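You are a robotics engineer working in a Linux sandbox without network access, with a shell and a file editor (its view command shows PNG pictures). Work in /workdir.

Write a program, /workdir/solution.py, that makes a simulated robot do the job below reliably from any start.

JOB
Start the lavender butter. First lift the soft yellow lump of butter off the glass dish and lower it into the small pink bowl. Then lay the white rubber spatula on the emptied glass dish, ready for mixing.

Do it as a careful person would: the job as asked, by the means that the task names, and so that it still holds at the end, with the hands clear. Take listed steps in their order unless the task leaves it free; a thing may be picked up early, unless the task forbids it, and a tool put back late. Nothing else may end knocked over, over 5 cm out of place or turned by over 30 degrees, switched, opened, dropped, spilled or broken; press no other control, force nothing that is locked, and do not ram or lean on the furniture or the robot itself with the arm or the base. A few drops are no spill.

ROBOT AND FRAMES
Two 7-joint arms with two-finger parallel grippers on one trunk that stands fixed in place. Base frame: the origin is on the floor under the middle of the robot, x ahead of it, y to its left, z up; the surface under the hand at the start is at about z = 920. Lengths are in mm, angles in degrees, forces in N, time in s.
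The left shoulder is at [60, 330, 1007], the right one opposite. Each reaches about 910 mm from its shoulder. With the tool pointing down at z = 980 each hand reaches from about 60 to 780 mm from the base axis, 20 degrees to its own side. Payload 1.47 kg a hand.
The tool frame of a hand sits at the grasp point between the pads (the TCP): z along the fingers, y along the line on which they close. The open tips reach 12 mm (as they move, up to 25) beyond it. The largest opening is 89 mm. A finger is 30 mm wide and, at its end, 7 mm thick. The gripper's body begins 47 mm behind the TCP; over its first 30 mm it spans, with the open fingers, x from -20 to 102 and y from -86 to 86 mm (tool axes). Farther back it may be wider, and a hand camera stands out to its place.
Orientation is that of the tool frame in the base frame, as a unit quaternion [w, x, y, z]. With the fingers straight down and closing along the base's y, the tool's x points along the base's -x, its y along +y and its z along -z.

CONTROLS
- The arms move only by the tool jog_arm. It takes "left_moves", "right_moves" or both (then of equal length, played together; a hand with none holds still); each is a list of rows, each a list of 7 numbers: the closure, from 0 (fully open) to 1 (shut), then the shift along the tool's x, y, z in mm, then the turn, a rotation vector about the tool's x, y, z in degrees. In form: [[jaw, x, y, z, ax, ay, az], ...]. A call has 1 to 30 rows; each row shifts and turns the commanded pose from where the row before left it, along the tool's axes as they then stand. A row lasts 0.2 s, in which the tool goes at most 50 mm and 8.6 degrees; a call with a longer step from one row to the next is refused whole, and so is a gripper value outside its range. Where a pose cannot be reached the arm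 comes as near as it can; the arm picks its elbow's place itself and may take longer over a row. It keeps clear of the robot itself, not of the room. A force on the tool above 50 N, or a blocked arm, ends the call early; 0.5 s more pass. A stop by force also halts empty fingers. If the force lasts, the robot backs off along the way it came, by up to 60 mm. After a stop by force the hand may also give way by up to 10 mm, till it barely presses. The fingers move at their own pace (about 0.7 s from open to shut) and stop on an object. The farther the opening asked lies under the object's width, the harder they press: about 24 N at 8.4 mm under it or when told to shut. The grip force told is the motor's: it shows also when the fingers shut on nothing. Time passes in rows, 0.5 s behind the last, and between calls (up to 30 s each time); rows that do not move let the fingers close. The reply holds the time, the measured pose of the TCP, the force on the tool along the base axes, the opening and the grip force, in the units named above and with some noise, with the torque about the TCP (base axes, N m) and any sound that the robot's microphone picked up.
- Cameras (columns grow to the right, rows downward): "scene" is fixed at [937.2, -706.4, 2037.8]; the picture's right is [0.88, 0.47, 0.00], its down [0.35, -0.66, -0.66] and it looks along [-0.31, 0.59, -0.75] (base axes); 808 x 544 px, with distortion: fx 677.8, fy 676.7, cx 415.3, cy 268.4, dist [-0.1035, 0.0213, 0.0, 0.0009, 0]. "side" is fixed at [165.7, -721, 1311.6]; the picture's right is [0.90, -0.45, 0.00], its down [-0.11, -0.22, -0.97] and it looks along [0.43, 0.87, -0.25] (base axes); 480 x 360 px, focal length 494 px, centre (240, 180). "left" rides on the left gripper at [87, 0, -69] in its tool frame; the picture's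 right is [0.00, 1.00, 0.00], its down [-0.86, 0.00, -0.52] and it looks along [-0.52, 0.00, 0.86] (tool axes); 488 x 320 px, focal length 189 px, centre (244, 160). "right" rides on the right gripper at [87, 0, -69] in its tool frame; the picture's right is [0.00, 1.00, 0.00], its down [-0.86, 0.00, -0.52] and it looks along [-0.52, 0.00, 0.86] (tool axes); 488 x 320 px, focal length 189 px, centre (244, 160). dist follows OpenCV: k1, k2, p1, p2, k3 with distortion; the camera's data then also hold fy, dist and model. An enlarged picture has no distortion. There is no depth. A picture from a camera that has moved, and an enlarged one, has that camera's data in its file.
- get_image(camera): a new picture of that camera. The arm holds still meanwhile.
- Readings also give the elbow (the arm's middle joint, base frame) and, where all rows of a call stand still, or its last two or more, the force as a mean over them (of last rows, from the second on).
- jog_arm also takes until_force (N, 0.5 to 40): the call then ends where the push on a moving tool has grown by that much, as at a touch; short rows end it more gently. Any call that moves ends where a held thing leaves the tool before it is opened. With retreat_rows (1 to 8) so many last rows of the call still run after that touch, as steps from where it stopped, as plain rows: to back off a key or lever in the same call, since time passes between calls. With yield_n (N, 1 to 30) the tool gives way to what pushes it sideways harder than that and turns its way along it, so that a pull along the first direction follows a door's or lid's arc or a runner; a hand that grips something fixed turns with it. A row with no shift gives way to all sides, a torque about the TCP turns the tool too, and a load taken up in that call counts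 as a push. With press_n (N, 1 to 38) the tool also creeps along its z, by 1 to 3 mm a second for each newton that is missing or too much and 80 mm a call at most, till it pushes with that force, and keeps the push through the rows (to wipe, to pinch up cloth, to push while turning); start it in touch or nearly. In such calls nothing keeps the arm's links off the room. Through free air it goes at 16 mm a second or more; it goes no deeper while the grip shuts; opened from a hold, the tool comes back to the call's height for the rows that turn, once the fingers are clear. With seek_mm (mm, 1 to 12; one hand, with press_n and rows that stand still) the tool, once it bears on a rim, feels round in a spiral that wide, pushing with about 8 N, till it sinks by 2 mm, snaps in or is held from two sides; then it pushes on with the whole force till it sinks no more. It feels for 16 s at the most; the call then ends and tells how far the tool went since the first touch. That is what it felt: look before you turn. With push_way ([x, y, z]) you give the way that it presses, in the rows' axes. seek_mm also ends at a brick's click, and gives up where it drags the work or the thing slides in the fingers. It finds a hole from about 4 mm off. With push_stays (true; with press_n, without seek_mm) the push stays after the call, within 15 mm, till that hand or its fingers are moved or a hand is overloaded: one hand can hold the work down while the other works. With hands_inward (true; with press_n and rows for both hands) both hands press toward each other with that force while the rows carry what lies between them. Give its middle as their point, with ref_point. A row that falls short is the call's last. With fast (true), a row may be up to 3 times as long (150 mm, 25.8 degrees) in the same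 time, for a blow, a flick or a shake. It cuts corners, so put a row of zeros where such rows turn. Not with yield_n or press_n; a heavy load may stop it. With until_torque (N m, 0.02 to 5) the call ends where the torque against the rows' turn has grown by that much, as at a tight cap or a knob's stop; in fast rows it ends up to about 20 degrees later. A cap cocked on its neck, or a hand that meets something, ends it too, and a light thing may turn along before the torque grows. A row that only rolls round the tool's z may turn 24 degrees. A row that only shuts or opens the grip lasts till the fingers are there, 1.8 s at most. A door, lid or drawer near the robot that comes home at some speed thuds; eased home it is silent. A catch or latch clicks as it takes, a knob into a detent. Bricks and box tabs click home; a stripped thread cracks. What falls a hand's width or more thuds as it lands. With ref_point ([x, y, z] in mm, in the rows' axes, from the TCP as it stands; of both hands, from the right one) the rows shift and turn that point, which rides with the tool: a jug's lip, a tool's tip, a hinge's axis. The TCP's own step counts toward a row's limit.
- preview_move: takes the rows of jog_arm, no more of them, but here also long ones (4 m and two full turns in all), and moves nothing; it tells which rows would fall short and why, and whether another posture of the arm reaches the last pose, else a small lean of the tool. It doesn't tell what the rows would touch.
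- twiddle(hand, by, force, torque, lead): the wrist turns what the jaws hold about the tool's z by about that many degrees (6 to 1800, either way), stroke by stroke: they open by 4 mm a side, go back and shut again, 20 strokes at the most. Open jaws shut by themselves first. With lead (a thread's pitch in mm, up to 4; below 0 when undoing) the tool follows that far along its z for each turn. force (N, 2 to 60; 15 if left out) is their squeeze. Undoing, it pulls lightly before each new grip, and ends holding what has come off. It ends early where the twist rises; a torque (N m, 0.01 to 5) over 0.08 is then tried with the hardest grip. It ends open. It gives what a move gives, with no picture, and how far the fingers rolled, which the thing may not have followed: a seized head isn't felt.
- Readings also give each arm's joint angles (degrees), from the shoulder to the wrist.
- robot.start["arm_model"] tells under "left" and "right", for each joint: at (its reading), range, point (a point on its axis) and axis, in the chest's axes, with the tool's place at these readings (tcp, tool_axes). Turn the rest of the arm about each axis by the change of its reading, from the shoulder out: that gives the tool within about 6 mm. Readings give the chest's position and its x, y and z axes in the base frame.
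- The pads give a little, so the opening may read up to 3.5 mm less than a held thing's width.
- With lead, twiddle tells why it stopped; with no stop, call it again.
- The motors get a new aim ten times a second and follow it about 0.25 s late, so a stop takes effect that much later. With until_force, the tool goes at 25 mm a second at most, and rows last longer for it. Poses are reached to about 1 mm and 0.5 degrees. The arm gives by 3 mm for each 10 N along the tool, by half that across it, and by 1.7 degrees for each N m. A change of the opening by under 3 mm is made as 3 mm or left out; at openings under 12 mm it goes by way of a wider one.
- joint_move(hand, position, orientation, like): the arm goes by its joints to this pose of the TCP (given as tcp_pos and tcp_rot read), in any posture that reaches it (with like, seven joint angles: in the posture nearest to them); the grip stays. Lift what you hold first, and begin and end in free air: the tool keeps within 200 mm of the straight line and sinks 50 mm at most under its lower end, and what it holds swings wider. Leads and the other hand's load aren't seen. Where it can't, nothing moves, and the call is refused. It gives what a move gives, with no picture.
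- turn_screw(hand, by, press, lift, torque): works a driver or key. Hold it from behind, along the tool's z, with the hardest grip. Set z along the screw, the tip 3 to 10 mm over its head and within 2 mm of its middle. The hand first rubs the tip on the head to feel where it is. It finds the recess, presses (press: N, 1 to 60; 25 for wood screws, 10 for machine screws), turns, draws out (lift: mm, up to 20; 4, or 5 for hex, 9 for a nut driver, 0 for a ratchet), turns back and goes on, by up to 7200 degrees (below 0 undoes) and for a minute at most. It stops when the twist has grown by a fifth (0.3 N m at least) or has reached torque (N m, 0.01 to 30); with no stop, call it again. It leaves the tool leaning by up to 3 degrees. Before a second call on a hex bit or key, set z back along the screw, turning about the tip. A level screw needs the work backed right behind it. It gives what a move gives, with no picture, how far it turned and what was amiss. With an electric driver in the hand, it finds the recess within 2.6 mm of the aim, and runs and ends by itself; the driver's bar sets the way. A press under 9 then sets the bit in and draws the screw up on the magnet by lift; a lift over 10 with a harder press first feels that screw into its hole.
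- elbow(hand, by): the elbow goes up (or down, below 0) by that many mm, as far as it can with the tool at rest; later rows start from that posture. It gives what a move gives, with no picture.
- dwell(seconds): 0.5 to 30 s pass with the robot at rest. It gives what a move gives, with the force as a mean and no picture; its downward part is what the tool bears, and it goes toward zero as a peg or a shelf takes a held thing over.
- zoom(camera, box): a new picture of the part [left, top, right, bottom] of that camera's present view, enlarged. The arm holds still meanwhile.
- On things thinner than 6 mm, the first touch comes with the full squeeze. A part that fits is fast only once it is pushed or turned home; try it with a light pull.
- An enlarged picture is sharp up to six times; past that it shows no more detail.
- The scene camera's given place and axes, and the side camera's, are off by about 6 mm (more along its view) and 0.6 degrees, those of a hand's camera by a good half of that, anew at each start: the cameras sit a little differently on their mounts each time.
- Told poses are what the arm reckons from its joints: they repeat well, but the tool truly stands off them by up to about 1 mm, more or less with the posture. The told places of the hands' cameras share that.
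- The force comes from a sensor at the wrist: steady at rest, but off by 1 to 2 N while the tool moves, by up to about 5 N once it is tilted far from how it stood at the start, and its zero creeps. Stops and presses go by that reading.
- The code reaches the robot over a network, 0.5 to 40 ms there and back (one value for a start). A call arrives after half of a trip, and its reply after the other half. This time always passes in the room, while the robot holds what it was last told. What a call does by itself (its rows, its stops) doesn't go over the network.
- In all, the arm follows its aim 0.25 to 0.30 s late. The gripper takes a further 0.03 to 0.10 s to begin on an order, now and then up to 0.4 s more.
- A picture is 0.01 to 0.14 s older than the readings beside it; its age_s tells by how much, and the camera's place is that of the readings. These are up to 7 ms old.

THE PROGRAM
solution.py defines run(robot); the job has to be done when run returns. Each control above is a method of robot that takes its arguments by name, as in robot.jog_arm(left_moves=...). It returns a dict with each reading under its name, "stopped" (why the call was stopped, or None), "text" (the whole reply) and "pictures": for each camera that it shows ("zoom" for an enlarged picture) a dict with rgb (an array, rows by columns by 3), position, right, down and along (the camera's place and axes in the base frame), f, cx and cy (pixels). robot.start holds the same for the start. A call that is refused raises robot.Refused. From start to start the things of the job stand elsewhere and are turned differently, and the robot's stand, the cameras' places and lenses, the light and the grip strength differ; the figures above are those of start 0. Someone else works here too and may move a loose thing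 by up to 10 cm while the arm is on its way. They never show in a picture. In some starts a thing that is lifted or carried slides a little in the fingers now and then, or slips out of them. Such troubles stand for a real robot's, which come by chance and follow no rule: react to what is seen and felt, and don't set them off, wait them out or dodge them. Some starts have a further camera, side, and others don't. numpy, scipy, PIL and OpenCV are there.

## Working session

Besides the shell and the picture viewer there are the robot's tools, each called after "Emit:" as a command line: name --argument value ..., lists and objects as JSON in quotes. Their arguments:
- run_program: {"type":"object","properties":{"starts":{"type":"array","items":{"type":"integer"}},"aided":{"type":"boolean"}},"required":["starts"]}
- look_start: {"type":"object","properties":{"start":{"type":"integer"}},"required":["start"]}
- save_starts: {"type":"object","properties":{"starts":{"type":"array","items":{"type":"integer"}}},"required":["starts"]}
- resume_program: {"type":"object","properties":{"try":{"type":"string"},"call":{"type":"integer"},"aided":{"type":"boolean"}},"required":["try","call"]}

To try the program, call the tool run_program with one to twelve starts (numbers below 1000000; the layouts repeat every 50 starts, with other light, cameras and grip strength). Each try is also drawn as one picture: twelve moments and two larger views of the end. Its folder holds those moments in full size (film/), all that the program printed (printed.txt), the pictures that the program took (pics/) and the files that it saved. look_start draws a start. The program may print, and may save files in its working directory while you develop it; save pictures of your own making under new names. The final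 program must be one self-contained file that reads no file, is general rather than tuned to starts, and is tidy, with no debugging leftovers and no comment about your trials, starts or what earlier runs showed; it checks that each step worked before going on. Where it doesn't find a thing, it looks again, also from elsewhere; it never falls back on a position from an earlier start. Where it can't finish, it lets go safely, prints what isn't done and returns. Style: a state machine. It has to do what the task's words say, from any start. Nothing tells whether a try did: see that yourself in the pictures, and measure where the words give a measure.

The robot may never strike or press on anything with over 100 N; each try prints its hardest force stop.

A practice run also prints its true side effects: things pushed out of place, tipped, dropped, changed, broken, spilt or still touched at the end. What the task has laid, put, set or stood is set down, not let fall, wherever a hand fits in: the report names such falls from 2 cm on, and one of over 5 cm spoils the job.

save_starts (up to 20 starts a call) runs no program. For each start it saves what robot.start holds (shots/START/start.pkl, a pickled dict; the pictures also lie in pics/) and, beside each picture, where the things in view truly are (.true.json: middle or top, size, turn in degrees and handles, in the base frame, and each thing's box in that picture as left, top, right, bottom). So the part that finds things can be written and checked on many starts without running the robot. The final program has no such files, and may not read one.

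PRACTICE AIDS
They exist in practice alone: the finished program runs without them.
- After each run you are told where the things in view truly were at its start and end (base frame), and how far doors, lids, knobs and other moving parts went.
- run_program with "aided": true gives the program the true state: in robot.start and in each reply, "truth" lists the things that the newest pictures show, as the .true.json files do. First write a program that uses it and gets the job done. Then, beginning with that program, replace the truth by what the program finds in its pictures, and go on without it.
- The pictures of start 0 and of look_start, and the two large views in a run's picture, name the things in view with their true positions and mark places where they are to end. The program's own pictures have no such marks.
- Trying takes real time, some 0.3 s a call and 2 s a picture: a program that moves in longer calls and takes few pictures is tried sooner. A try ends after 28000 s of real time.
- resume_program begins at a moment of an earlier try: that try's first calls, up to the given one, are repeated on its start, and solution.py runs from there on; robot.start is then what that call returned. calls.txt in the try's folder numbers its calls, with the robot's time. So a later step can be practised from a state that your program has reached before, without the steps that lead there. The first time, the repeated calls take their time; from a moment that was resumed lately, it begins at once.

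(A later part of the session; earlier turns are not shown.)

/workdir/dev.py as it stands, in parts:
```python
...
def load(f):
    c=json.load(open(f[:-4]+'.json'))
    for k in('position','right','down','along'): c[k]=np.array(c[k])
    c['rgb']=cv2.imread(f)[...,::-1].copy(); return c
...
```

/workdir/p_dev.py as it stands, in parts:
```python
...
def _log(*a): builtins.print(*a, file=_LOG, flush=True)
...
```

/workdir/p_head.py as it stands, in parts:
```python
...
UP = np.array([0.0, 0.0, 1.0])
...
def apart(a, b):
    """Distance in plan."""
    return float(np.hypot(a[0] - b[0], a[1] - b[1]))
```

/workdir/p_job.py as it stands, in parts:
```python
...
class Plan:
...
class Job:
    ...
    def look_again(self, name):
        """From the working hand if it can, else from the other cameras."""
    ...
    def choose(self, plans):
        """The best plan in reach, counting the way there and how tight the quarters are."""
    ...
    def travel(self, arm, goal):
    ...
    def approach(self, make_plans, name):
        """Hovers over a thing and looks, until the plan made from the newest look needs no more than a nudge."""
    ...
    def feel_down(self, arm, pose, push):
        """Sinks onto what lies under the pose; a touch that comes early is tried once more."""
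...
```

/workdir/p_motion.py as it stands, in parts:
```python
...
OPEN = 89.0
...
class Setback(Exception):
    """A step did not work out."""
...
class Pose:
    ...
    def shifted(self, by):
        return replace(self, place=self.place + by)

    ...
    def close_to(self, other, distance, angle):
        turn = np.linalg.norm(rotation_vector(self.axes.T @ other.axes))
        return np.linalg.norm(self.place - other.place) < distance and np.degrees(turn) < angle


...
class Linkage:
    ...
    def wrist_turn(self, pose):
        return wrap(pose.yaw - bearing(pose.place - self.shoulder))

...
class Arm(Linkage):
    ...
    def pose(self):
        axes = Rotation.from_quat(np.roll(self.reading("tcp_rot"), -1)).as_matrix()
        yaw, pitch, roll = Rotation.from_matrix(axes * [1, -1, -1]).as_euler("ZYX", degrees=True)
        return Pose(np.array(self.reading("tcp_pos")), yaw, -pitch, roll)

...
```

```bash
cd /workdir && cat p_job.py p_dev.py lg.sh build.sh
```

```text
# ---------------------------------------------------------------------------------------------- the job

FINDERS = {"dish": find_dish, "bowl": find_bowl, "butter": find_butter, "spatula": find_spatula}
MARGIN = 20.0             # the room wanted round the arm
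LEAST_ROOM = -15.0        # things are mapped about this much larger than they are
BUTTER_OPENING = 64.0
SPATULA_OPENING = 50.0
DRAWING_OPENING = 70.0
DRAWING_STROKE = 110.0
MOST_SETBACKS = 8


class State(Enum):
    SURVEY = auto()
    TAKE_BUTTER = auto()
    LOWER_BUTTER = auto()
    TAKE_SPATULA = auto()
    LAY_SPATULA = auto()
    RECOVER = auto()
    END = auto()


@dataclass
class Plan:
    arm: Arm
    pose: Pose                  # where the work is done
    hover: Pose                 # where the hand looks before it goes there
    opening: float
    cost: float
    along: float = 0.0          # where the spatula is taken, from its middle
    stroke: np.ndarray = None   # set if the spatula is only to be drawn nearer

    def corners(self):
        return [self.pose] if self.stroke is None else [self.pose, self.pose.shifted(self.stroke)]


@dataclass
class Load:
    name: str
    origin: Pose                # where it was taken
    middle: np.ndarray          # in the tool's axes
    balls: list


class Job:
    def __init__(self, robot):
        self.robot = robot
        self.arms = [Arm(robot, "left"), Arm(robot, "right")]
        self.seen = {}
        self.obstacles = cKDTree(np.empty((0, 3)))
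        self.to_do = ["butter", "spatula"]
        self.setbacks = 0

    def run(self):
        steps = {State.SURVEY: self.survey, State.TAKE_BUTTER: self.take_butter,
                 State.LOWER_BUTTER: self.lower_butter, State.TAKE_SPATULA: self.take_spatula,
                 State.LAY_SPATULA: self.lay_spatula, State.RECOVER: self.recover}
        state = State.SURVEY
        while state is not State.END:
            try:
                state = steps[state]()
            except (Setback, self.robot.Refused) as trouble:
                print(f"{state.name}: {trouble}")
                self.setbacks += 1
                state = State.RECOVER if self.setbacks <= MOST_SETBACKS + 2 else State.END
        if "butter" in self.to_do:
            print("Not done: the butter is not in the bowl.")
        if "spatula" in self.to_do:
            print("Not done: the spatula is not on the dish.")

    # States.

    def survey(self):
        """With both hands out of the way, finds everything and decides what is left to do."""
        for arm in self.arms:
            arm.park()
        pictures = [self.picture(camera) for camera in ("scene", "left", "right")]
        self.obstacles = cKDTree(tall_things(pictures))
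        for name in FINDERS:
            self.search(name, pictures)
        self.to_do = [name for name, done in (("butter", self.butter_in_bowl()), ("spatula", self.spatula_on_dish()))
                      if not done]
        if not self.to_do:
            return State.END
        return State.TAKE_BUTTER if "butter" in self.to_do else State.TAKE_SPATULA

    def take_butter(self):
        plan = self.approach(self.butter_grips, "butter")
        arm = plan.arm
        floor = self.touch_down(plan)
        arm.move(floor.shifted((fingertip(30.0) - fingertip(plan.opening) + 1.0) * UP))
        for opening in np.arange(44.0, 15.0, -4.0):
            arm.set_opening(opening, rows=4)
            if arm.reading("finger_force") > 6.0:
                break
        if not arm.holds():
            raise Setback("the fingers closed on no butter")
        arm.load = Load("butter", arm.pose, np.zeros(3), [(0, 0, -5, 30)])
        arm.move(arm.pose.at_height(BOWL_RIM + 48), step=15.0)
        return State.LOWER_BUTTER

    def lower_butter(self):
        plan = self.approach(lambda: self.bowl_places(self.arm), "bowl")
        self.set_down(plan.pose, spread=17.0)
        self.arm.move(plan.hover, step=15.0)
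        self.seen["butter"] = Sighting(self.seen["bowl"].place)
        return State.SURVEY

    def take_spatula(self):
        plan = self.approach(self.spatula_grips, "spatula")
        arm, spatula = plan.arm, self.seen["spatula"]
        floor = self.touch_down(plan)
        if plan.stroke is not None:
            arm.move(floor.shifted(2.5 * UP))
            arm.move(floor.shifted(2.5 * UP + plan.stroke), step=10.0)
            arm.move(arm.pose.shifted(-0.05 * plan.stroke + 40 * UP))
            spatula.place = spatula.place + 0.65 * plan.stroke
            return State.TAKE_SPATULA
        arm.move(floor.shifted(((fingertip(10.0) - fingertip(plan.opening)) * -floor.axes[2, 2] + 1.0) * UP))
        arm.set_opening(0.0)
        if not arm.holds():
            raise Setback("the fingers closed on no spatula")
        pose = arm.pose
        way = heading(pose.yaw) * np.sign(np.cos(np.radians(pose.yaw - spatula.yaw)))
        middle = (-touching(np.zeros(3), pose.yaw, pose.pitch, 10.0).place - plan.along * way) @ pose.axes
        balls = [(*(middle + far * way @ pose.axes), 20) for far in np.linspace(-95, 95, 7)]
        arm.load = Load("spatula", pose, middle, balls)
        arm.move(pose.shifted(12 * UP), pose.shifted(48 * UP), step=12.0)
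        return State.LAY_SPATULA

    def lay_spatula(self):
        plan = self.approach(lambda: self.dish_places(self.arm), "dish")
        self.set_down(plan.pose, spread=22.0)
        self.arm.move(self.arm.pose.shifted(40 * UP), step=12.0)
        self.seen["spatula"] = Sighting(at(self.seen["dish"].place, DISH_RIM + 5))
        return State.SURVEY

    def recover(self):
        """Puts back what is still held and lifts the hand clear."""
        arm = self.arm
        if arm.load and arm.holds():
            self.seen[arm.load.name].place = at(arm.load.origin.place, COUNTER)
            self.travel(arm, arm.load.origin.shifted(50 * UP))
            self.set_down(arm.load.origin, spread=20.0)
        elif arm.load:
            self.seen[arm.load.name].place = at(arm.pose.place, COUNTER)
            arm.load = None
        arm.set_opening(max(arm.opening, arm.reading("width") + 15))
        arm.park()
        return State.SURVEY if self.setbacks <= MOST_SETBACKS else State.END

    # Looking.

    def picture(self, camera):
        picture = self.robot.get_image(camera=camera)["pictures"][camera]
        if camera != "scene":
            return picture
        return painted_out(picture, np.vstack([arm.body(arm.angles, arm.pose, arm.opening) for arm in self.arms]))

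    def enlarged(self, camera, picture, place):
        """A sharper picture of the surroundings of a place, or None if the camera does not see it."""
        column, row = project(picture, place)
        height, width = picture["rgb"].shape[:2]
        if not (0 < column < width and 0 < row < height):
            return None
        half = 260 * picture["f"] / np.linalg.norm(place - picture["position"])
        box = np.clip([column - half, row - half, column + half, row + half], 0, [width, height] * 2)
        return self.robot.zoom(camera=camera, box=[int(edge) for edge in box])["pictures"]["zoom"]

    def notice(self, name, picture, near, within):
        sighting = picture and FINDERS[name](picture, near, within)
        if sighting:
            self.seen[name] = sighting
        return bool(sighting)

    def search(self, name, pictures):
        """Tries the pictures at hand, then takes new ones from above, further and further from the last place."""
        last = self.seen.get(name) or (self.seen["dish"] if name == "butter" else None)
        near = last.place if last else WORK_MIDDLE
        for within in (140.0, WORK_HALF) if last else (WORK_HALF,):
            if any(self.notice(name, picture, near, within) for picture in pictures):
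                return
        spots = [WORK_MIDDLE + (x, y, 0) for x in (-150, 150) for y in (-170, 170)]
        for spot in [near] + sorted(spots, key=lambda spot: apart(spot, near)):
            arm = min(self.arms, key=lambda arm: apart(arm.shoulder, spot))
            self.travel(arm, touching(at(spot, COUNTER), bearing(spot - arm.shoulder), 30.0, OPEN).backed_off(260))
            if self.notice(name, self.picture(arm.side), spot, 250.0):
                return
        raise Setback(f"the {name} is not to be seen")

    def look_again(self, name):
        """From the working hand if it can, else from the other cameras."""
        near = self.seen[name].place
        if self.notice(name, self.picture(self.arm.side), near, 140.0):
            return
        others = [arm.side for arm in self.arms if arm is not self.arm] + ["scene"]
        for camera in others:
            if self.notice(name, self.enlarged(camera, self.picture(camera), near), near, 140.0):
                return
        raise Setback(f"the {name} is no longer where it was")

    def butter_in_bowl(self):
        return apart(self.seen["butter"].place, self.seen["bowl"].place) < 0.75 * BOWL_RADIUS

    def spatula_on_dish(self):
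        spatula = self.seen["spatula"]
        return apart(spatula.place + BALANCE / 2 * heading(spatula.yaw), self.seen["dish"].place) < 45

    # Planning.

    def bowl_places(self, arm):
        for yaw, pitch in itertools.product([arm.pose.yaw, *range(0, 360, 15)], (0.0, 10.0, 20.0)):
            pose = touching(at(self.seen["bowl"].place, BOWL_FLOOR + 4), yaw, pitch, 30.0)
            yield Plan(arm, pose, pose.at_height(BOWL_RIM + 48), 55.0, pitch / 3)

    def butter_grips(self):
        butter = self.seen["butter"]
        for arm in self.arms:
            onward = min((plan.cost + (not arm.reaches(plan.hover)) for plan in self.bowl_places(arm)
                          if arm.reaches(plan.pose.shifted(12 * UP))), default=None)
            if onward is None:
                continue
            for flip, skew, pitch in itertools.product((0, 180), range(-45, 46, 15), (0.0, 10.0, 20.0, 30.0)):
                pose = touching(at(butter.place, DISH_FLOOR), butter.yaw + flip + skew, pitch, BUTTER_OPENING)
                yield Plan(arm, pose, pose.shifted(80 * UP), BUTTER_OPENING, onward + pitch / 6 + abs(skew) / 10)

    def spatula_grips(self):
        """Grips near the balance point, leaning as little as the reach allows, and strokes that draw it nearer."""
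        spatula = self.seen["spatula"]
        place, way = spatula.place - 5 * UP, heading(spatula.yaw)
        for arm, flip, skew, pitch in itertools.product(self.arms, (0, 180), (0, -12, 12, -24, 24), range(0, 56, 5)):
            cost = pitch / 20 + abs(skew) / 12
            for along in (12.0, -15.0, -50.0):
                opening = SPATULA_OPENING + abs(skew) / 2
                pose = touching(place + along * way, spatula.yaw + flip + skew, pitch, opening)
                yield Plan(arm, pose, pose.backed_off(75), opening, cost + (12 - along) / 12, along=along)
            yaw = spatula.yaw + 90 + flip + skew
            if np.cos(np.radians(yaw - bearing(place - arm.shoulder))) > 0.7:
                pose = touching(place + BALANCE * way + 42 * heading(yaw), yaw, pitch, DRAWING_OPENING)
                yield Plan(arm, pose, pose.backed_off(75), DRAWING_OPENING, cost + 3,
                           stroke=-DRAWING_STROKE * heading(yaw))

    def dish_places(self, arm):
        """Across the rim, level as it was taken, with the middle over the dish's middle."""
        load = arm.load
        for yaw in [arm.pose.yaw, *range(0, 360, 10)]:
            axes = Pose(load.origin.place, yaw, load.origin.pitch).axes
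            pose = Pose(at(self.seen["dish"].place, DISH_RIM) - axes @ load.middle, yaw, load.origin.pitch)
            sideways = abs(np.sin(np.radians(arm.wrist_turn(pose))))
            yield Plan(arm, pose, pose.shifted(25 * UP), 35.0, sideways * pose.pitch / 20)

    def room_along(self, arm, poses, opening):
        """The least gap between the arm and the things round it at each pose, or None if it cannot follow them."""
        balls = arm.sweep(poses, opening)
        if balls is None:
            return None
        gaps = self.obstacles.query(balls[..., :3], distance_upper_bound=80)[0]
        if "bowl" in self.seen and not (arm.load and arm.load.name == "butter"):
            beside = np.linalg.norm(balls[..., :2] - self.seen["bowl"].place[:2], axis=-1) - BOWL_RADIUS
            gaps = np.minimum(gaps, np.hypot(np.maximum(beside, 0), np.maximum(balls[..., 2] - BOWL_RIM, 0)))
        return np.minimum((gaps - balls[..., 3]).min(1), MARGIN)

    def best_route(self, arm, goal, onward=(), opening=OPEN):
        """The route to the goal on a low level with room enough, and the cost of it and of going onward."""
        start, best = arm.pose, (np.inf, None)
        rest = arm.route([goal, *onward])
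        for rise in range(0, 200, 20):
            level = max(start.place[2], goal.place[2]) + rise
            route = arm.route([start, start.at_height(level), goal.at_height(level), goal], 20.0 if arm.load else 30.0)
            room = self.room_along(arm, route + rest, opening)
            if room is None:
                break
            on_the_way, at_work = room[:len(route)].min(), room[len(route):].min()
            if on_the_way > min(room[0] - 3, LEAST_ROOM) and at_work > LEAST_ROOM:
                cost = (2 * MARGIN - on_the_way - at_work) / 8 + rise / 60
                best = min(best, (cost, route), key=lambda option: option[0])
            if at_work <= LEAST_ROOM or on_the_way > min(room[0], at_work) - 3:
                break
        return best

    def choose(self, plans):
        """The best plan in reach, counting the way there and how tight the quarters are."""
        plans = [plan for plan in plans if plan.arm.reaches(plan.pose.shifted(12 * UP))]
        for plan in plans:
            arm, now = plan.arm, plan.arm.pose
            plan.hover = arm.within_reach(plan.hover)
            plan.cost += apart(now.place, plan.pose.place) / 400 + abs(arm.wrist_turn(plan.pose) - arm.wrist_turn(now)) / 150
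        best, least = None, np.inf
        for plan in sorted(plans, key=lambda plan: plan.cost):
            if plan.cost >= least:
                break
            cost = plan.cost + self.best_route(plan.arm, plan.hover, plan.corners(), plan.opening)[0]
            if cost < least:
                best, least = plan, cost
        return best

    # Moving.

    def travel(self, arm, goal):
        for other in self.arms:
            if other is not arm:
                other.park()
        self.arm, goal = arm, arm.within_reach(goal)
        route = self.best_route(arm, goal, opening=arm.reading("width"))[1]
        if route is None:
            raise Setback(f"the {arm.side} arm has no clear way")
        arm.follow(route)
        if not arm.pose.close_to(goal, 15.0, 6.0):
            raise Setback(f"the {arm.side} arm fell short")

    def approach(self, make_plans, name):
        """Hovers over a thing and looks, until the plan made from the newest look needs no more than a nudge."""
        for looks in range(6):
            plan = self.choose(make_plans())
            if plan is None:
                raise Setback(f"there is no safe way to the {name}")
            if looks and plan.arm is self.arm and plan.arm.pose.close_to(plan.hover, 30.0, 20.0):
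                return plan
            if not plan.arm.load:
                plan.arm.opening = OPEN
            self.travel(plan.arm, plan.hover)
            self.look_again(name)
        raise Setback(f"the {name} does not stay in one place")

    def feel_down(self, arm, pose, push):
        """Sinks onto what lies under the pose; a touch that comes early is tried once more."""
        arm.move(pose.shifted(12 * UP), step=5.0, feel=push + 3)
        for _ in range(2):
            touched = arm.move(arm.pose.at_height(pose.place[2] - 36), step=3.0, feel=push)
            if arm.pose.place[2] < pose.place[2] + 4:
                break
        if not touched:
            raise Setback("there is nothing under the hand")
        return arm.pose

    def touch_down(self, plan):
        plan.arm.opening = plan.opening
        plan.arm.move(plan.hover)
        return self.feel_down(plan.arm, plan.pose, 3.0)

    def set_down(self, pose, spread):
        arm = self.arm
        arm.move(pose.at_height(arm.pose.place[2]), step=15.0)
        self.feel_down(arm, pose, 2.0)
        arm.load = None
        arm.set_opening(arm.reading("width") + spread, rows=2)


def run(robot):
    Job(robot).run()


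# ---- development only
import builtins, time
_LOG = open("log.txt", "w")
def _log(*a): builtins.print(*a, file=_LOG, flush=True)
def print(*a): builtins.print(*a); _log("PRINT", *a)
class _Spy:
    def __init__(s, robot):
        s.r = robot; s.start = robot.start; s.Refused = robot.Refused; s.n = 0; s.truth = {}; s.note(robot.start)
    def note(s, r):
        for t in r.get("truth") or []:
            if "centre" in t and t["name"] in ("butter lump", "rubber spatula", "glass dish", "small bowl", "jar cap", "teaspoon", "dish towel"):
                old = s.truth.get(t["name"])
                if old is None or np.linalg.norm(np.subtract(old["centre"], t["centre"])) > 2.5 or abs(wrap(old.get("yaw", 0) - t.get("yaw", 0))) > 2:
                    _log("   TRUE", t["name"], t["centre"], t.get("yaw"), t.get("tilt"), t.get("foot_top_z", t.get("top_z")))
                    s.truth[t["name"]] = t
    def __getattr__(s, name):
        def call(**k):
            r = getattr(s.r, name)(**k); s.n += 1
            side = "left" if "left_moves" in k or k.get("hand") == "left" else "right"
            if name in ("jog_arm", "elbow", "dwell", "joint_move"):
                R = Rotation.from_quat(np.roll(r[side + "_tcp_rot"], -1)).as_matrix()
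                e = Rotation.from_matrix(R * [1, -1, -1]).as_euler("ZYX", degrees=True) * [1, -1, 1]
                rows = k.get(side + "_moves", [[0]])
                _log(f"{s.n} t{r['t']:.1f} {name[:3]} {side[0]} n{len(rows)} f{k.get('until_force', '')} ask{(1 - rows[-1][0]) * 89:.0f}", r[side + "_tcp_pos"], e.round(1).tolist(),
                     "w", r[side + "_width"], r[side + "_finger_force"], "F", r[side + "_force"], "q", np.round(r[side + "_joint angles"]).astype(int).tolist(),
                     "elb", round(r[side + "_elbow"][2]), (r["stopped"] or "")[:40])
            else:
                _log(s.n, name, k if name != "preview_move" else r["text"][:200])
            s.note(r)
            return r
        return call
def _spy_finder(name, f):
    def g(picture, near, within):
        r = f(picture, near, within)
        _log("   find", name, "cam", picture["position"].round().tolist(), within, r and (r.place.round(1).tolist(), round(float(r.yaw), 1), round(float(r.width)), round(r.score, 2)))
        return r
    return g
for _n in FINDERS: FINDERS[_n] = _spy_finder(_n, FINDERS[_n])
_choose = Job.choose
def _spy_choose(self, plans):
    t0 = time.time(); p = _choose(self, plans)
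    if p:
        c, route = self.best_route(p.arm, p.hover, p.corners(), p.opening)
        room = self.room_along(p.arm, route + p.arm.route([p.hover, *p.corners()]), p.opening)
        _log("   plan", p.arm.side, p.pose.place.round().tolist(), round(wrap(p.pose.yaw)), round(p.pose.pitch), "open", p.opening, "along", p.along, "DRAW" if p.stroke is not None else "", "cost", round(p.cost, 1), round(c, 1),
             "room", round(room[:len(route)].min()), round(room[len(route):].min()), "top", round(max(q.place[2] for q in route)), "stretch", round(p.arm.stretch(p.pose)), "cpu", round(time.time() - t0, 1))
    return p
Job.choose = _spy_choose
def run(robot):
    job = Job(_Spy(robot)); job.run(); builtins.print("setbacks", job.setbacks, "to_do", job.to_do); _log("END", job.setbacks, job.to_do)
#!/bin/bash
# compact view of logs
for r in "$@"; do echo "== $r"; grep -E "plan|PRINT|END|None$" $r/log.txt | grep -v TRUE | cut -c1-170; done
#!/bin/bash
cd /workdir
if [ "$1" = dev ]; then cat p_head.py p_vision.py p_motion.py p_job.py p_dev.py > solution.py; else cat p_head.py p_vision.py p_motion.py p_job.py > solution.py; fi
python3 -m py_compile solution.py && rm -rf __pycache__/solution*
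```

```bash
cd /workdir && ls runs | tail -8 && grep -n -A14 "plan" runs/009_start22/log.txt | tail -60 | cut -c1-200
```

```text
006_start13
006_start7
008_start0
008_start7
009_start1
009_start12
009_start22
009_start26
54-26 t52.6 jog l n7 f ask50 [517.6, 217.2, 1239.4] [74.7, 0.2, 0.1] w 50.4 0.1 F [0.2, 0.0, 0.1] q [4, 12, 12, 56, -3, 113, 90] elb 1284 
55-27 t54.0 joi l n1 f ask89 [369.2, 470.1, 1280.1] [115.1, -20.2, -0.0] w 50.4 0.0 F [0.5, -0.1, 0.2] q [-23, -12, -14, 78, 19, 116, 87] elb 1304 
56-28 t55.2 jog l n1 f ask89 [369.7, 470.0, 1279.9] [115.1, -20.2, -0.0] w 88.8 0.0 F [0.6, 0.0, 0.3] q [-23, -12, -14, 78, 19, 116, 87] elb 1304 
--
64:   plan left [865.0, 161.0, 949.0] -30 35 open 62.0 along 12.0  cost 5.9 3.2 room 20 -6 top 1280 stretch 634 cpu 0.8
65-32 t64.7 jog l n30 f ask89 [825.1, 182.5, 1099.7] [-30.3, 34.8, 0.3] w 88.8 0.1 F [0.6, 0.0, 0.1] q [0, 45, 17, 46, 0, 58, -21] elb 1180 
66-33 t66.0 jog l n3 f ask89 [827.3, 183.4, 1010.6] [-30.0, 35.0, -0.2] w 88.8 0.1 F [0.4, 0.1, -0.2] q [-4, 43, 21, 64, -2, 42, -22] elb 1187 
67-   TRUE rubber spatula [832.0, 161.0, 928.0] -54.0 2 [922.0, 935.0]
68-34 get_image {'camera': 'left'}
69-   find spatula cam [855.0, 168.0, 1116.0] 140.0 ([840.0, 162.5, 929.0], 307.0, 0, 0.88)
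70:   plan left [846.0, 154.0, 949.0] -29 40 open 62.0 along 12.0  cost 4.1 1.7 room 20 7 top 1011 stretch 600 cpu 0.2
71-35 t68.7 jog l n1 f ask62 [803.9, 177.2, 1007.1] [-28.9, 39.9, 0.3] w 62.0 0.0 F [0.7, 0.0, 0.0] q [-8, 35, 23, 81, 1, 28, -23] elb 1218 
72-   TRUE rubber spatula [799.0, 155.0, 928.0] -62.0 1 [922.0, 934.0]
73-36 t72.0 jog l n14 f6.0 ask62 [846.2, 153.9, 960.9] [-28.7, 40.4, -0.2] w 62.0 0.0 F [0.6, 0.3, 0.4] q [-2, 48, 20, 67, -1, 28, -21] elb 1166 
74-37 t73.3 jog l n16 f3.0 ask62 [846.0, 154.2, 957.3] [-28.6, 40.4, -0.5] w 62.0 0.4 F [0.2, 0.5, 1.2] q [-2, 48, 20, 67, -1, 28, -21] elb 1165 stopped in row 4 (left hand): the force 
75-38 t74.4 jog l n15 f3.0 ask62 [845.9, 154.6, 957.2] [-28.6, 40.4, -0.3] w 62.0 0.1 F [0.0, 0.8, 1.4] q [-2, 48, 20, 68, -1, 28, -21] elb 1165 stopped in row 3 (left hand): the force 
76-39 t75.2 jog l n1 f ask62 [845.9, 153.2, 961.6] [-28.7, 40.5, -0.2] w 62.0 0.1 F [0.7, 0.0, 0.1] q [-2, 48, 20, 67, -1, 28, -21] elb 1167 
77-40 t76.3 jog l n1 f ask0 [846.0, 153.7, 961.3] [-28.7, 40.4, -0.2] w 0.0 22.5 F [0.5, 0.1, 0.1] q [-2, 48, 20, 67, -1, 28, -21] elb 1167 
78-PRINT TAKE_SPATULA: the fingers closed on no spatula
79-41 t77.3 jog l n1 f ask15 [846.0, 153.7, 961.3] [-28.7, 40.4, -0.2] w 14.8 0.1 F [0.5, 0.2, 0.2] q [-2, 48, 20, 67, -1, 28, -21] elb 1167 
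80-42 t80.0 jog l n10 f ask15 [767.7, 166.1, 1241.0] [-28.6, 40.5, -0.2] w 14.8 0.0 F [0.4, 0.2, 0.6] q [0, 32, 20, 46, 0, 64, -16] elb 1228 
81-43 t82.7 joi l n1 f ask89 [369.6, 469.5, 1280.5] [115.3, -19.9, -0.2] w 14.8 0.0 F [0.5, -0.2, 0.5] q [-28, -12, -9, 78, 20, 117, 86] elb 1304 
82-44 t84.1 jog l n1 f ask89 [370.0, 469.7, 1280.1] [115.0, -19.9, -0.3] w 88.4 0.0 F [0.4, -0.1, 0.2] q [-28, -12, -9, 78, 20, 117, 86] elb 1304 
83-45 get_image {'camera': 'scene'}
84-46 get_image {'camera': 'left'}
--
90:   plan left [805.0, 151.0, 949.0] -39 35 open 62.0 along 12.0  cost 5.9 0.3 room 20 17 top 1280 stretch 585 cpu 0.8
91-48 t93.7 jog l n30 f ask89 [770.6, 178.6, 1160.1] [-38.7, 35.1, -0.5] w 88.4 0.0 F [0.8, -0.2, 0.4] q [-7, 34, 25, 54, 3, 63, -29] elb 1223 
92-49 t95.2 jog l n5 f ask89 [771.1, 178.4, 1011.4] [-38.9, 34.8, -0.2] w 88.4 0.0 F [0.3, -0.1, 0.9] q [-11, 32, 26, 82, 6, 38, -35] elb 1230 
93-50 get_image {'camera': 'left'}
94-   find spatula cam [796.0, 159.0, 1117.0] 140.0 ([796.2, 155.0, 929.0], 298.0, 0, 0.89)
95:   plan left [804.0, 143.0, 949.0] -38 30 open 62.0 along 12.0  cost 3.6 0.0 room 20 20 top 1014 stretch 601 cpu 0.2
96-51 t98.4 jog l n1 f ask62 [774.3, 166.1, 1013.1] [-38.2, 29.9, 0.4] w 61.6 0.0 F [0.7, 0.2, 0.4] q [-6, 35, 22, 74, 1, 46, -29] elb 1220 
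97-52 t101.5 jog l n13 f6.0 ask62 [803.9, 143.0, 961.9] [-37.8, 30.2, -0.1] w 61.6 0.0 F [0.6, 0.1, 0.6] q [-2, 45, 20, 66, -1, 44, -28] elb 1180 
98-53 t103.3 jog l n17 f3.0 ask62 [804.4, 143.1, 950.3] [-37.8, 30.1, -0.1] w 61.6 0.1 F [0.7, 0.1, 0.9] q [-2, 45, 20, 68, -1, 42, -28] elb 1178 stopped in row 6 (left hand): the force 
99-54 t104.0 jog l n1 f ask62 [804.0, 143.1, 954.7] [-37.8, 30.1, -0.1] w 61.6 0.1 F [0.4, 0.0, 0.3] q [-2, 45, 20, 67, -1, 43, -28] elb 1179 
100-55 t105.2 jog l n1 f ask0 [804.0, 142.8, 955.9] [-38.2, 30.3, -0.2] w 10.0 28.2 F [0.3, -1.4, 2.0] q [-2, 45, 21, 67, -1, 43, -28] elb 1179 
101-   TRUE rubber spatula [793.0, 151.0, 928.0] -38.0 1 [922.0, 934.0]
102-56 t106.5 jog l n4 f ask0 [803.9, 143.5, 1002.7] [-38.1, 30.1, -0.1] w 10.8 11.4 F [0.1, 0.0, -0.3] q [-1, 44, 20, 61, -1, 50, -27] elb 1184 
103-   TRUE rubber spatula [793.0, 152.0, 975.0] -38.0 2 [967.0, 983.0]
104:   plan left [490.0, -20.0, 980.0] -38 30 open 35.0 along 0.0  cost 1.1 0.2 room 18 20 top 1005 stretch 393 cpu 0.1
105-57 t111.0 jog l n19 f ask0 [491.0, -20.1, 1005.2] [-38.0, 30.2, -0.1] w 10.0 28.5 F [0.4, 0.2, -0.2] q [9, -4, 30, 126, 3, 27, -1] elb 1302 
106-   TRUE rubber spatula [480.0, -12.0, 978.0] -38.0 2 [970.0, 986.0]
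107-58 get_image {'camera': 'left'}
108-   find dish cam [523.0, -44.0, 1107.0] 140.0 ([484.5, -24.5, 922.0], 0.0, 0, 0.51)
109:   plan left [494.0, -33.0, 980.0] -40 30 open 35.0 along 0.0  cost 0.0 0.0 room 20 20 top 1005 stretch 404 cpu 0.0
110-59 t111.8 jog l n1 f ask0 [494.2, -33.7, 1004.7] [-40.1, 30.5, 0.3] w 10.0 27.9 F [0.8, 0.0, 0.0] q [9, -1, 31, 124, 1, 26, -1] elb 1301 
111-   TRUE rubber spatula [484.0, -25.0, 978.0] -40.0 2 [970.0, 985.0]
112-60 t112.9 jog l n3 f5.0 ask0 [494.0, -32.3, 992.2] [-39.9, 30.0, -0.1] w 10.0 27.8 F [0.3, -0.2, -0.1] q [9, 0, 31, 125, 1, 25, -1] elb 1300 
113-   TRUE rubber spatula [483.0, -23.0, 965.0] -40.0 2 [957.0, 974.0]
114-61 t114.8 jog l n17 f2.0 ask0 [493.8, -32.4, 980.9] [-40.0, 30.3, -0.1] w 10.0 28.0 F [0.7, 0.0, 0.8] q [9, 1, 31, 126, 0, 23, 0] elb 1300 stopped in row 7 (left hand): the force 
115-   TRUE rubber spatula [483.0, -24.0, 953.0] -40.0 0 [948.0, 958.0]
116-62 t115.9 jog l n2 f ask32 [493.8, -32.4, 980.9] [-40.0, 30.3, -0.1] w 32.0 0.1 F [0.5, -0.2, 0.4] q [9, 1, 31, 126, 0, 23, 0] elb 1300 
117-63 t117.3 jog l n4 f ask32 [493.6, -32.2, 1020.8] [-39.9, 30.3, 0.0] w 32.0 0.0 F [0.7, -0.2, 0.1] q [9, -3, 30, 123, 3, 29, -2] elb 1302 
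118-64 t119.4 jog l n8 f ask32 [494.4, -32.2, 1238.7] [-40.0, 30.3, -0.1] w 32.0 0.2 F [0.5, -0.1, 0.1] q [10, -2, 29, 86, 2, 66, -1] elb 1302 
119-65 t122.0 joi l n1 f ask89 [369.8, 470.2, 1280.4] [115.1, -20.2, -0.2] w 32.0 0.0 F [0.5, -0.2, 0.4] q [-27, -12, -10, 78, 20, 117, 86] elb 1304 
120-66 t123.2 jog l n1 f ask89 [369.9, 470.0, 1279.8] [115.2, -20.0, 0.1] w 88.8 0.1 F [0.3, -0.3, 0.2] q [-27, -12, -10, 78, 20, 117, 86] elb 1304 
121-67 get_image {'camera': 'scene'}
122-68 get_image {'camera': 'left'}
123-69 get_image {'camera': 'right'}
```

```bash
cd /workdir && python3 - <<'E'
s=open('p_job.py').read()
old=s[s.index('    def approach(self'):s.index('    def feel_down(self')]
new='''    def approach(self, make_plans, name):
        """Hovers by a thing and looks, until two looks in a row agree and the hand needs no more than a nudge."""
        at_rest = False
        for looks in range(9):
            plan = self.choose(make_plans())
            if plan is None:
                raise Setback(f"there is no safe way to the {name}")
            if at_rest and plan.arm is self.arm and plan.arm.pose.close_to(plan.hover, 30.0, 20.0):
                return plan
            if not plan.arm.load:
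                plan.arm.opening = OPEN
            self.travel(plan.arm, plan.hover)
            before = self.seen[name].place
            self.look_again(name)
            at_rest = looks > 0 and apart(before, self.seen[name].place) < 6
        raise Setback(f"the {name} does not stay in one place")

'''
s=s.replace(old,new)
s=s.replace('''        return self.feel_down(plan.arm, plan.pose, 3.0)
''','''        floor = self.feel_down(plan.arm, plan.pose, 3.0)
        if floor.place[2] > plan.pose.place[2] + 6:
            raise Setback("a finger came down on something")
        return floor
''')
s=s.replace('''        for yaw in [arm.pose.yaw, *range(0, 360, 10)]:
            axes = Pose''','''        for yaw, aside in itertools.product([arm.pose.yaw, *range(0, 360, 10)], (-70.0, 70.0)):
            axes = Pose''')
s=s.replace('''            yield Plan(arm, pose, pose.shifted(25 * UP), 35.0, sideways * pose.pitch / 20)''','''            yield Plan(arm, pose, pose.shifted(28 * UP + aside * axes[:, 1]), 35.0, sideways * pose.pitch / 20)''')
s=s.replace('''            plan.cost += apart(now.place, plan.pose.place) / 400 + abs(arm.wrist_turn(plan.pose) - arm.wrist_turn(now)) / 150''','''            plan.cost += apart(now.place, plan.hover.place) / 400
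            plan.cost += abs(arm.wrist_turn(plan.pose) - arm.wrist_turn(now)) / 150''')
open('p_job.py','w').write(s)
d=open('p_dev.py').read()
d=d.replace('def run(robot):','''_fd = Job.feel_down
def _spy_fd(self, arm, pose, push):
    r = _fd(self, arm, pose, push); _log("   felt", arm.load and arm.load.name, round(r.place[2] - pose.place[2], 1), "pitch", round(pose.pitch)); return r
Job.feel_down = _spy_fd
def run(robot):''')
open('p_dev.py','w').write(d)
E
sed -i 's/plan|PRINT|END|None\$/plan|felt|PRINT|END|None$/' lg.sh; ./build.sh dev
```

```text
(no output)
```

Emit:
run_program --starts '[2,3,4,5,6,8,9,10]' --aided true

```text
start 2: the program ran to its end; ended at 99 s after 58 calls; force stops 0; side effects: none; picture: runs/010_start2/film.png
truly, at the start (base frame, mm): butter lump middle [486.0, -76.0, 938.0]; pink bowl top [518.0, 165.0, 927.0], turned -68.0 degrees; rubber spatula middle [784.0, 125.0, 928.0], turned -146.0 degrees; glass dish middle [485.0, -74.0, 935.0], turned 76.0 degrees; teaspoon middle [375.0, 17.0, 928.0], turned -83.0 degrees; small bowl middle [518.0, 165.0, 957.0], turned -68.0 degrees; jar cap middle [575.0, -259.0, 1032.0], turned 117.0 degrees; corn cob middle [478.0, 448.0, 1077.0], turned -90.0 degrees; lavender sprig middle [473.0, -262.0, 924.0], turned -176.0 degrees
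truly, at the end (base frame, mm): butter lump middle [521.0, 161.0, 943.0]; pink bowl top [517.0, 165.0, 927.0], turned -68.0 degrees; rubber spatula middle [487.0, -73.0, 953.0], turned 140.0 degrees; glass dish middle [485.0, -74.0, 935.0], turned 76.0 degrees; corn cob middle [478.0, 448.0, 1077.0], turned -90.0 degrees; corn cob middle [554.0, 476.0, 1076.0], turned 90.0 degrees; grill plate middle [592.0, 478.0, 1048.0], turned 90.0 degrees; chicken drumstick middle [629.0, 396.0, 1066.0]; chicken thigh middle [653.0, 568.0, 1066.0]; jar cap middle [575.0, -259.0, 1032.0], turned 117.0 degrees; dish towel middle [499.0, -354.0, 938.0], its own corners [[574.0, -317.0, 934.0], [573.0, -388.0, 927.0], [592.0, -387.0, 939.0], [604.0, -340.0, 926.0]], 20% lying open; electric grill middle [592.0, 478.0, 980.0], turned 90.0 degrees; chicken drumstick middle [709.0, 502.0, 1066.0]; chicken thigh middle [702.0, 391.0, 1065.0]; lavender sprig middle [473.0, -262.0, 924.0], turned -176.0 degrees; lavender jar middle [575.0, -259.0, 976.0], turned 117.0 degrees
setbacks 0 to_do []

start 3: the program ran to its end; ended at 102 s after 65 calls; force stops 0; side effects: none; picture: runs/010_start3/film.png
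truly, at the start (base frame, mm): butter lump middle [536.0, -26.0, 938.0]; pink bowl top [514.0, 244.0, 927.0], turned -12.0 degrees; rubber spatula middle [798.0, 1.0, 928.0], turned 143.0 degrees; glass dish middle [535.0, -24.0, 935.0], turned 76.0 degrees; jar cap middle [625.0, -209.0, 1032.0], turned 117.0 degrees; lavender sprig middle [523.0, -212.0, 924.0], turned -176.0 degrees; lavender jar middle [625.0, -209.0, 976.0], turned 117.0 degrees; teaspoon middle [425.0, 67.0, 928.0], turned -83.0 degrees; dish towel middle [549.0, -304.0, 938.0], its own corners [[624.0, -267.0, 934.0], [623.0, -338.0, 927.0], [642.0, -337.0, 939.0], [654.0, -289.0, 926.0]], 20% lying open; small bowl middle [514.0, 244.0, 957.0], turned -12.0 degrees
truly, at the end (base frame, mm): butter lump middle [517.0, 253.0, 943.0]; pink bowl top [515.0, 246.0, 927.0], turned -10.0 degrees; rubber spatula middle [541.0, -40.0, 953.0], turned 142.0 degrees; glass dish middle [535.0, -24.0, 935.0], turned 76.0 degrees; corn cob middle [528.0, 498.0, 1077.0], turned -90.0 degrees; corn cob middle [604.0, 526.0, 1076.0], turned 90.0 degrees; grill plate middle [642.0, 528.0, 1048.0], turned 90.0 degrees; chicken drumstick middle [679.0, 447.0, 1066.0]; dish towel middle [549.0, -304.0, 938.0], its own corners [[624.0, -267.0, 934.0], [623.0, -338.0, 927.0], [642.0, -337.0, 939.0], [654.0, -289.0, 926.0]], 20% lying open; chicken thigh middle [702.0, 618.0, 1066.0]; small bowl middle [515.0, 246.0, 957.0], turned -10.0 degrees; electric grill middle [642.0, 528.0, 980.0], turned 90.0 degrees; jar cap middle [625.0, -209.0, 1032.0], turned 117.0 degrees; chicken thigh middle [752.0, 441.0, 1065.0]; chicken drumstick middle [759.0, 553.0, 1066.0]
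setbacks 0 to_do []

start 4: the program ran to its end; ended at 108 s after 59 calls; force stops 0; side effects: none; picture: runs/010_start4/film.png
truly, at the start (base frame, mm): butter lump middle [486.0, -76.0, 938.0]; pink bowl top [513.0, 175.0, 927.0], turned -17.0 degrees; rubber spatula middle [827.0, -149.0, 928.0], turned 75.0 degrees; glass dish middle [485.0, -74.0, 935.0], turned 76.0 degrees; small bowl middle [513.0, 175.0, 957.0], turned -17.0 degrees; teaspoon middle [375.0, 17.0, 928.0], turned -83.0 degrees; corn cob middle [478.0, 448.0, 1077.0], turned -90.0 degrees; chicken drumstick middle [629.0, 396.0, 1066.0]; corn cob middle [554.0, 476.0, 1076.0], turned 90.0 degrees; jar cap middle [575.0, -259.0, 1032.0], turned 117.0 degrees; lavender sprig middle [473.0, -262.0, 924.0], turned -176.0 degrees; grill plate middle [592.0, 478.0, 1048.0], turned 90.0 degrees; chicken thigh middle [702.0, 391.0, 1065.0]
truly, at the end (base frame, mm): butter lump middle [512.0, 174.0, 943.0]; pink bowl top [513.0, 175.0, 927.0], turned -17.0 degrees; rubber spatula middle [481.0, -75.0, 953.0], turned 30.0 degrees; glass dish middle [485.0, -74.0, 935.0], turned 76.0 degrees; corn cob middle [478.0, 448.0, 1077.0], turned -90.0 degrees; corn cob middle [554.0, 476.0, 1076.0], turned 90.0 degrees; grill plate middle [592.0, 478.0, 1048.0], turned 90.0 degrees; chicken drumstick middle [629.0, 396.0, 1066.0]; chicken thigh middle [653.0, 568.0, 1066.0]; jar cap middle [575.0, -259.0, 1032.0], turned 117.0 degrees; dish towel middle [499.0, -354.0, 938.0], its own corners [[574.0, -317.0, 934.0], [573.0, -388.0, 927.0], [592.0, -387.0, 939.0], [604.0, -340.0, 926.0]], 20% lying open; electric grill middle [592.0, 478.0, 980.0], turned 90.0 degrees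; chicken drumstick middle [709.0, 502.0, 1066.0]; chicken thigh middle [702.0, 391.0, 1065.0]; lavender sprig middle [473.0, -262.0, 924.0], turned -176.0 degrees; lavender jar middle [575.0, -259.0, 976.0], turned 117.0 degrees
setbacks 0 to_do []

start 5: the program ran to its end; ended at 94 s after 57 calls; force stops 0; side effects: none; picture: runs/010_start5/film.png
truly, at the start (base frame, mm): butter lump middle [466.0, -10.0, 938.0]; pink bowl top [484.0, 208.0, 927.0], turned 90.0 degrees; rubber spatula middle [648.0, -109.0, 928.0], turned 118.0 degrees; glass dish middle [465.0, -8.0, 935.0], turned 84.0 degrees; jar cap middle [525.0, -209.0, 1032.0], turned 117.0 degrees; teaspoon middle [325.0, 67.0, 928.0], turned -83.0 degrees; small bowl middle [484.0, 208.0, 957.0], turned 90.0 degrees; lavender sprig middle [423.0, -212.0, 924.0], turned -176.0 degrees; lavender jar middle [525.0, -209.0, 976.0], turned 117.0 degrees; corn cob middle [428.0, 498.0, 1077.0], turned -90.0 degrees; dish towel middle [449.0, -304.0, 938.0], its own corners [[524.0, -267.0, 934.0], [523.0, -338.0, 927.0], [542.0, -337.0, 939.0], [554.0, -289.0, 926.0]], 20% lying open
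truly, at the end (base frame, mm): butter lump middle [484.0, 202.0, 943.0]; pink bowl top [483.0, 206.0, 927.0], turned 89.0 degrees; rubber spatula middle [467.0, -8.0, 953.0], turned 140.0 degrees; glass dish middle [465.0, -8.0, 935.0], turned 84.0 degrees; corn cob middle [428.0, 498.0, 1077.0], turned -90.0 degrees; corn cob middle [504.0, 526.0, 1076.0], turned 90.0 degrees; grill plate middle [542.0, 528.0, 1048.0], turned 90.0 degrees; chicken drumstick middle [579.0, 447.0, 1066.0]; chicken thigh middle [602.0, 618.0, 1066.0]; chicken thigh middle [652.0, 441.0, 1065.0]; electric grill middle [542.0, 528.0, 980.0], turned 90.0 degrees; chicken drumstick middle [659.0, 552.0, 1066.0]; dish towel middle [449.0, -304.0, 938.0], its own corners [[524.0, -267.0, 934.0], [523.0, -338.0, 927.0], [542.0, -337.0, 939.0], [554.0, -289.0, 926.0]], 20% lying open; jar cap middle [525.0, -209.0, 1032.0], turned 117.0 degrees; large mug middle [626.0, -360.0, 982.0], turned -54.0 degrees; small bowl middle [483.0, 206.0, 957.0], turned 89.0 degrees
setbacks 0 to_do []

start 6: the program ran to its end; ended at 101 s after 60 calls; force stops 0; side effects: none; picture: runs/010_start6/film.png
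truly, at the start (base frame, mm): butter lump middle [486.0, -76.0, 938.0]; pink bowl top [532.0, 205.0, 927.0], turned -88.0 degrees; rubber spatula middle [741.0, 141.0, 928.0], turned 14.0 degrees; glass dish middle [485.0, -74.0, 935.0], turned 76.0 degrees; teaspoon middle [375.0, 17.0, 928.0], turned -83.0 degrees; jar cap middle [575.0, -259.0, 1032.0], turned 117.0 degrees; lavender sprig middle [473.0, -262.0, 924.0], turned -176.0 degrees; corn cob middle [478.0, 448.0, 1077.0], turned -90.0 degrees; lavender jar middle [575.0, -259.0, 976.0], turned 117.0 degrees; small bowl middle [532.0, 205.0, 957.0], turned -88.0 degrees
truly, at the end (base frame, mm): butter lump middle [527.0, 200.0, 942.0]; rubber spatula middle [484.0, -76.0, 953.0], turned -20.0 degrees; glass dish middle [485.0, -74.0, 935.0], turned 76.0 degrees; corn cob middle [478.0, 448.0, 1077.0], turned -90.0 degrees; corn cob middle [554.0, 476.0, 1076.0], turned 90.0 degrees; grill plate middle [592.0, 478.0, 1048.0], turned 90.0 degrees; chicken drumstick middle [629.0, 397.0, 1066.0]; chicken thigh middle [652.0, 568.0, 1066.0]; jar cap middle [575.0, -259.0, 1032.0], turned 117.0 degrees; dish towel middle [499.0, -354.0, 938.0], its own corners [[574.0, -317.0, 934.0], [573.0, -388.0, 927.0], [592.0, -387.0, 939.0], [604.0, -339.0, 926.0]], 20% lying open; electric grill middle [592.0, 478.0, 980.0], turned 90.0 degrees; chicken drumstick middle [709.0, 502.0, 1066.0]; chicken thigh middle [702.0, 391.0, 1065.0]; lavender sprig middle [473.0, -262.0, 924.0], turned -176.0 degrees; lavender jar middle [575.0, -259.0, 976.0], turned 117.0 degrees; large mug middle [676.0, -410.0, 982.0], turned -54.0 degrees
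setbacks 0 to_do []

start 8: the program ran to its end; ended at 133 s after 68 calls; force stops 0; side effects: none; picture: runs/010_start8/film.png
truly, at the start (base frame, mm): butter lump middle [515.0, -99.0, 938.0]; pink bowl top [520.0, 154.0, 927.0], turned -167.0 degrees; rubber spatula middle [804.0, 46.0, 928.0], turned 97.0 degrees; glass dish middle [514.0, -97.0, 935.0], turned 90.0 degrees; corn cob middle [478.0, 448.0, 1077.0], turned -90.0 degrees; small bowl middle [520.0, 154.0, 957.0], turned -167.0 degrees; teaspoon middle [375.0, 17.0, 928.0], turned -83.0 degrees; corn cob middle [554.0, 476.0, 1076.0], turned 90.0 degrees; chicken drumstick middle [629.0, 397.0, 1066.0]; jar cap middle [575.0, -259.0, 1032.0], turned 117.0 degrees; grill plate middle [592.0, 478.0, 1048.0], turned 90.0 degrees; lavender sprig middle [473.0, -262.0, 924.0], turned -176.0 degrees; chicken thigh middle [702.0, 391.0, 1065.0]
truly, at the end (base frame, mm): butter lump middle [496.0, 144.0, 947.0]; rubber spatula middle [512.0, -100.0, 953.0], turned 140.0 degrees; glass dish middle [514.0, -97.0, 935.0], turned 90.0 degrees; corn cob middle [478.0, 448.0, 1077.0], turned -90.0 degrees; corn cob middle [554.0, 476.0, 1076.0], turned 90.0 degrees; grill plate middle [592.0, 478.0, 1048.0], turned 90.0 degrees; chicken drumstick middle [629.0, 397.0, 1066.0]; chicken thigh middle [652.0, 568.0, 1066.0]; jar cap middle [575.0, -259.0, 1032.0], turned 117.0 degrees; dish towel middle [499.0, -354.0, 938.0], its own corners [[574.0, -317.0, 934.0], [573.0, -388.0, 927.0], [592.0, -387.0, 939.0], [604.0, -339.0, 926.0]], 20% lying open; electric grill middle [592.0, 478.0, 980.0], turned 90.0 degrees; chicken drumstick middle [709.0, 502.0, 1066.0]; chicken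 thigh middle [702.0, 391.0, 1065.0]; lavender sprig middle [473.0, -262.0, 924.0], turned -176.0 degrees; lavender jar middle [575.0, -259.0, 976.0], turned 117.0 degrees; large mug middle [676.0, -410.0, 982.0], turned -54.0 degrees
setbacks 0 to_do []

start 9: the program ran to its end; ended at 97 s after 58 calls; force stops 0; side effects: none; picture: runs/010_start9/film.png
truly, at the start (base frame, mm): butter lump middle [486.0, -26.0, 938.0]; pink bowl top [494.0, 226.0, 927.0], turned 8.0 degrees; rubber spatula middle [782.0, -103.0, 928.0], turned -55.0 degrees; glass dish middle [485.0, -24.0, 935.0], turned 76.0 degrees; teaspoon middle [375.0, 67.0, 928.0], turned -83.0 degrees; small bowl middle [494.0, 226.0, 957.0], turned 8.0 degrees; jar cap middle [575.0, -209.0, 1032.0], turned 117.0 degrees; lavender sprig middle [473.0, -212.0, 924.0], turned -176.0 degrees; corn cob middle [478.0, 498.0, 1077.0], turned -90.0 degrees; lavender jar middle [575.0, -209.0, 976.0], turned 117.0 degrees; chicken drumstick middle [629.0, 447.0, 1066.0]; dish towel middle [499.0, -304.0, 938.0], its own corners [[574.0, -267.0, 934.0], [573.0, -338.0, 927.0], [592.0, -337.0, 939.0], [604.0, -289.0, 926.0]], 20% lying open; corn cob middle [554.0, 526.0, 1076.0], turned 90.0 degrees
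truly, at the end (base frame, mm): butter lump middle [498.0, 230.0, 942.0]; pink bowl top [495.0, 229.0, 927.0], turned 7.0 degrees; rubber spatula middle [475.0, -33.0, 953.0], turned 40.0 degrees; glass dish middle [485.0, -24.0, 935.0], turned 76.0 degrees; corn cob middle [478.0, 498.0, 1077.0], turned -90.0 degrees; corn cob middle [554.0, 526.0, 1076.0], turned 90.0 degrees; grill plate middle [592.0, 528.0, 1048.0], turned 90.0 degrees; chicken drumstick middle [629.0, 447.0, 1066.0]; chicken thigh middle [652.0, 618.0, 1066.0]; electric grill middle [592.0, 528.0, 980.0], turned 90.0 degrees; chicken thigh middle [702.0, 441.0, 1065.0]; dish towel middle [499.0, -304.0, 938.0], its own corners [[574.0, -267.0, 934.0], [573.0, -338.0, 927.0], [592.0, -337.0, 939.0], [604.0, -289.0, 926.0]], 20% lying open; chicken drumstick middle [709.0, 552.0, 1066.0]; jar cap middle [575.0, -209.0, 1032.0], turned 117.0 degrees; small bowl middle [495.0, 229.0, 957.0], turned 7.0 degrees; large mug middle [676.0, -360.0, 982.0], turned -54.0 degrees
setbacks 0 to_do []

start 10: the program ran to its end; ended at 101 s after 57 calls; force stops 0; side effects: none; picture: runs/010_start10/film.png
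truly, at the start (base frame, mm): butter lump middle [486.0, -76.0, 938.0]; pink bowl top [525.0, 199.0, 927.0], turned 88.0 degrees; rubber spatula middle [798.0, -33.0, 928.0], turned -170.0 degrees; glass dish middle [485.0, -74.0, 935.0], turned 76.0 degrees; teaspoon middle [375.0, 17.0, 928.0], turned -83.0 degrees; small bowl middle [525.0, 199.0, 957.0], turned 88.0 degrees; jar cap middle [575.0, -259.0, 1032.0], turned 117.0 degrees; corn cob middle [478.0, 448.0, 1077.0], turned -90.0 degrees; lavender sprig middle [473.0, -262.0, 924.0], turned -176.0 degrees
truly, at the end (base frame, mm): butter lump middle [529.0, 183.0, 947.0]; pink bowl top [524.0, 203.0, 927.0], turned 86.0 degrees; rubber spatula middle [485.0, -74.0, 953.0], turned -150.0 degrees; glass dish middle [485.0, -74.0, 935.0], turned 76.0 degrees; corn cob middle [478.0, 448.0, 1077.0], turned -90.0 degrees; corn cob middle [554.0, 476.0, 1076.0], turned 90.0 degrees; grill plate middle [592.0, 478.0, 1048.0], turned 90.0 degrees; chicken drumstick middle [629.0, 397.0, 1066.0]; chicken thigh middle [652.0, 568.0, 1066.0]; jar cap middle [575.0, -259.0, 1032.0], turned 117.0 degrees; dish towel middle [499.0, -354.0, 938.0], its own corners [[574.0, -317.0, 934.0], [573.0, -388.0, 927.0], [592.0, -387.0, 939.0], [604.0, -339.0, 926.0]], 20% lying open; electric grill middle [592.0, 478.0, 980.0], turned 90.0 degrees; chicken drumstick middle [709.0, 502.0, 1066.0]; chicken thigh middle [702.0, 391.0, 1065.0]; lavender sprig middle [473.0, -262.0, 924.0], turned -176.0 degrees; lavender jar middle [575.0, -259.0, 976.0], turned 117.0 degrees
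setbacks 0 to_do []
```

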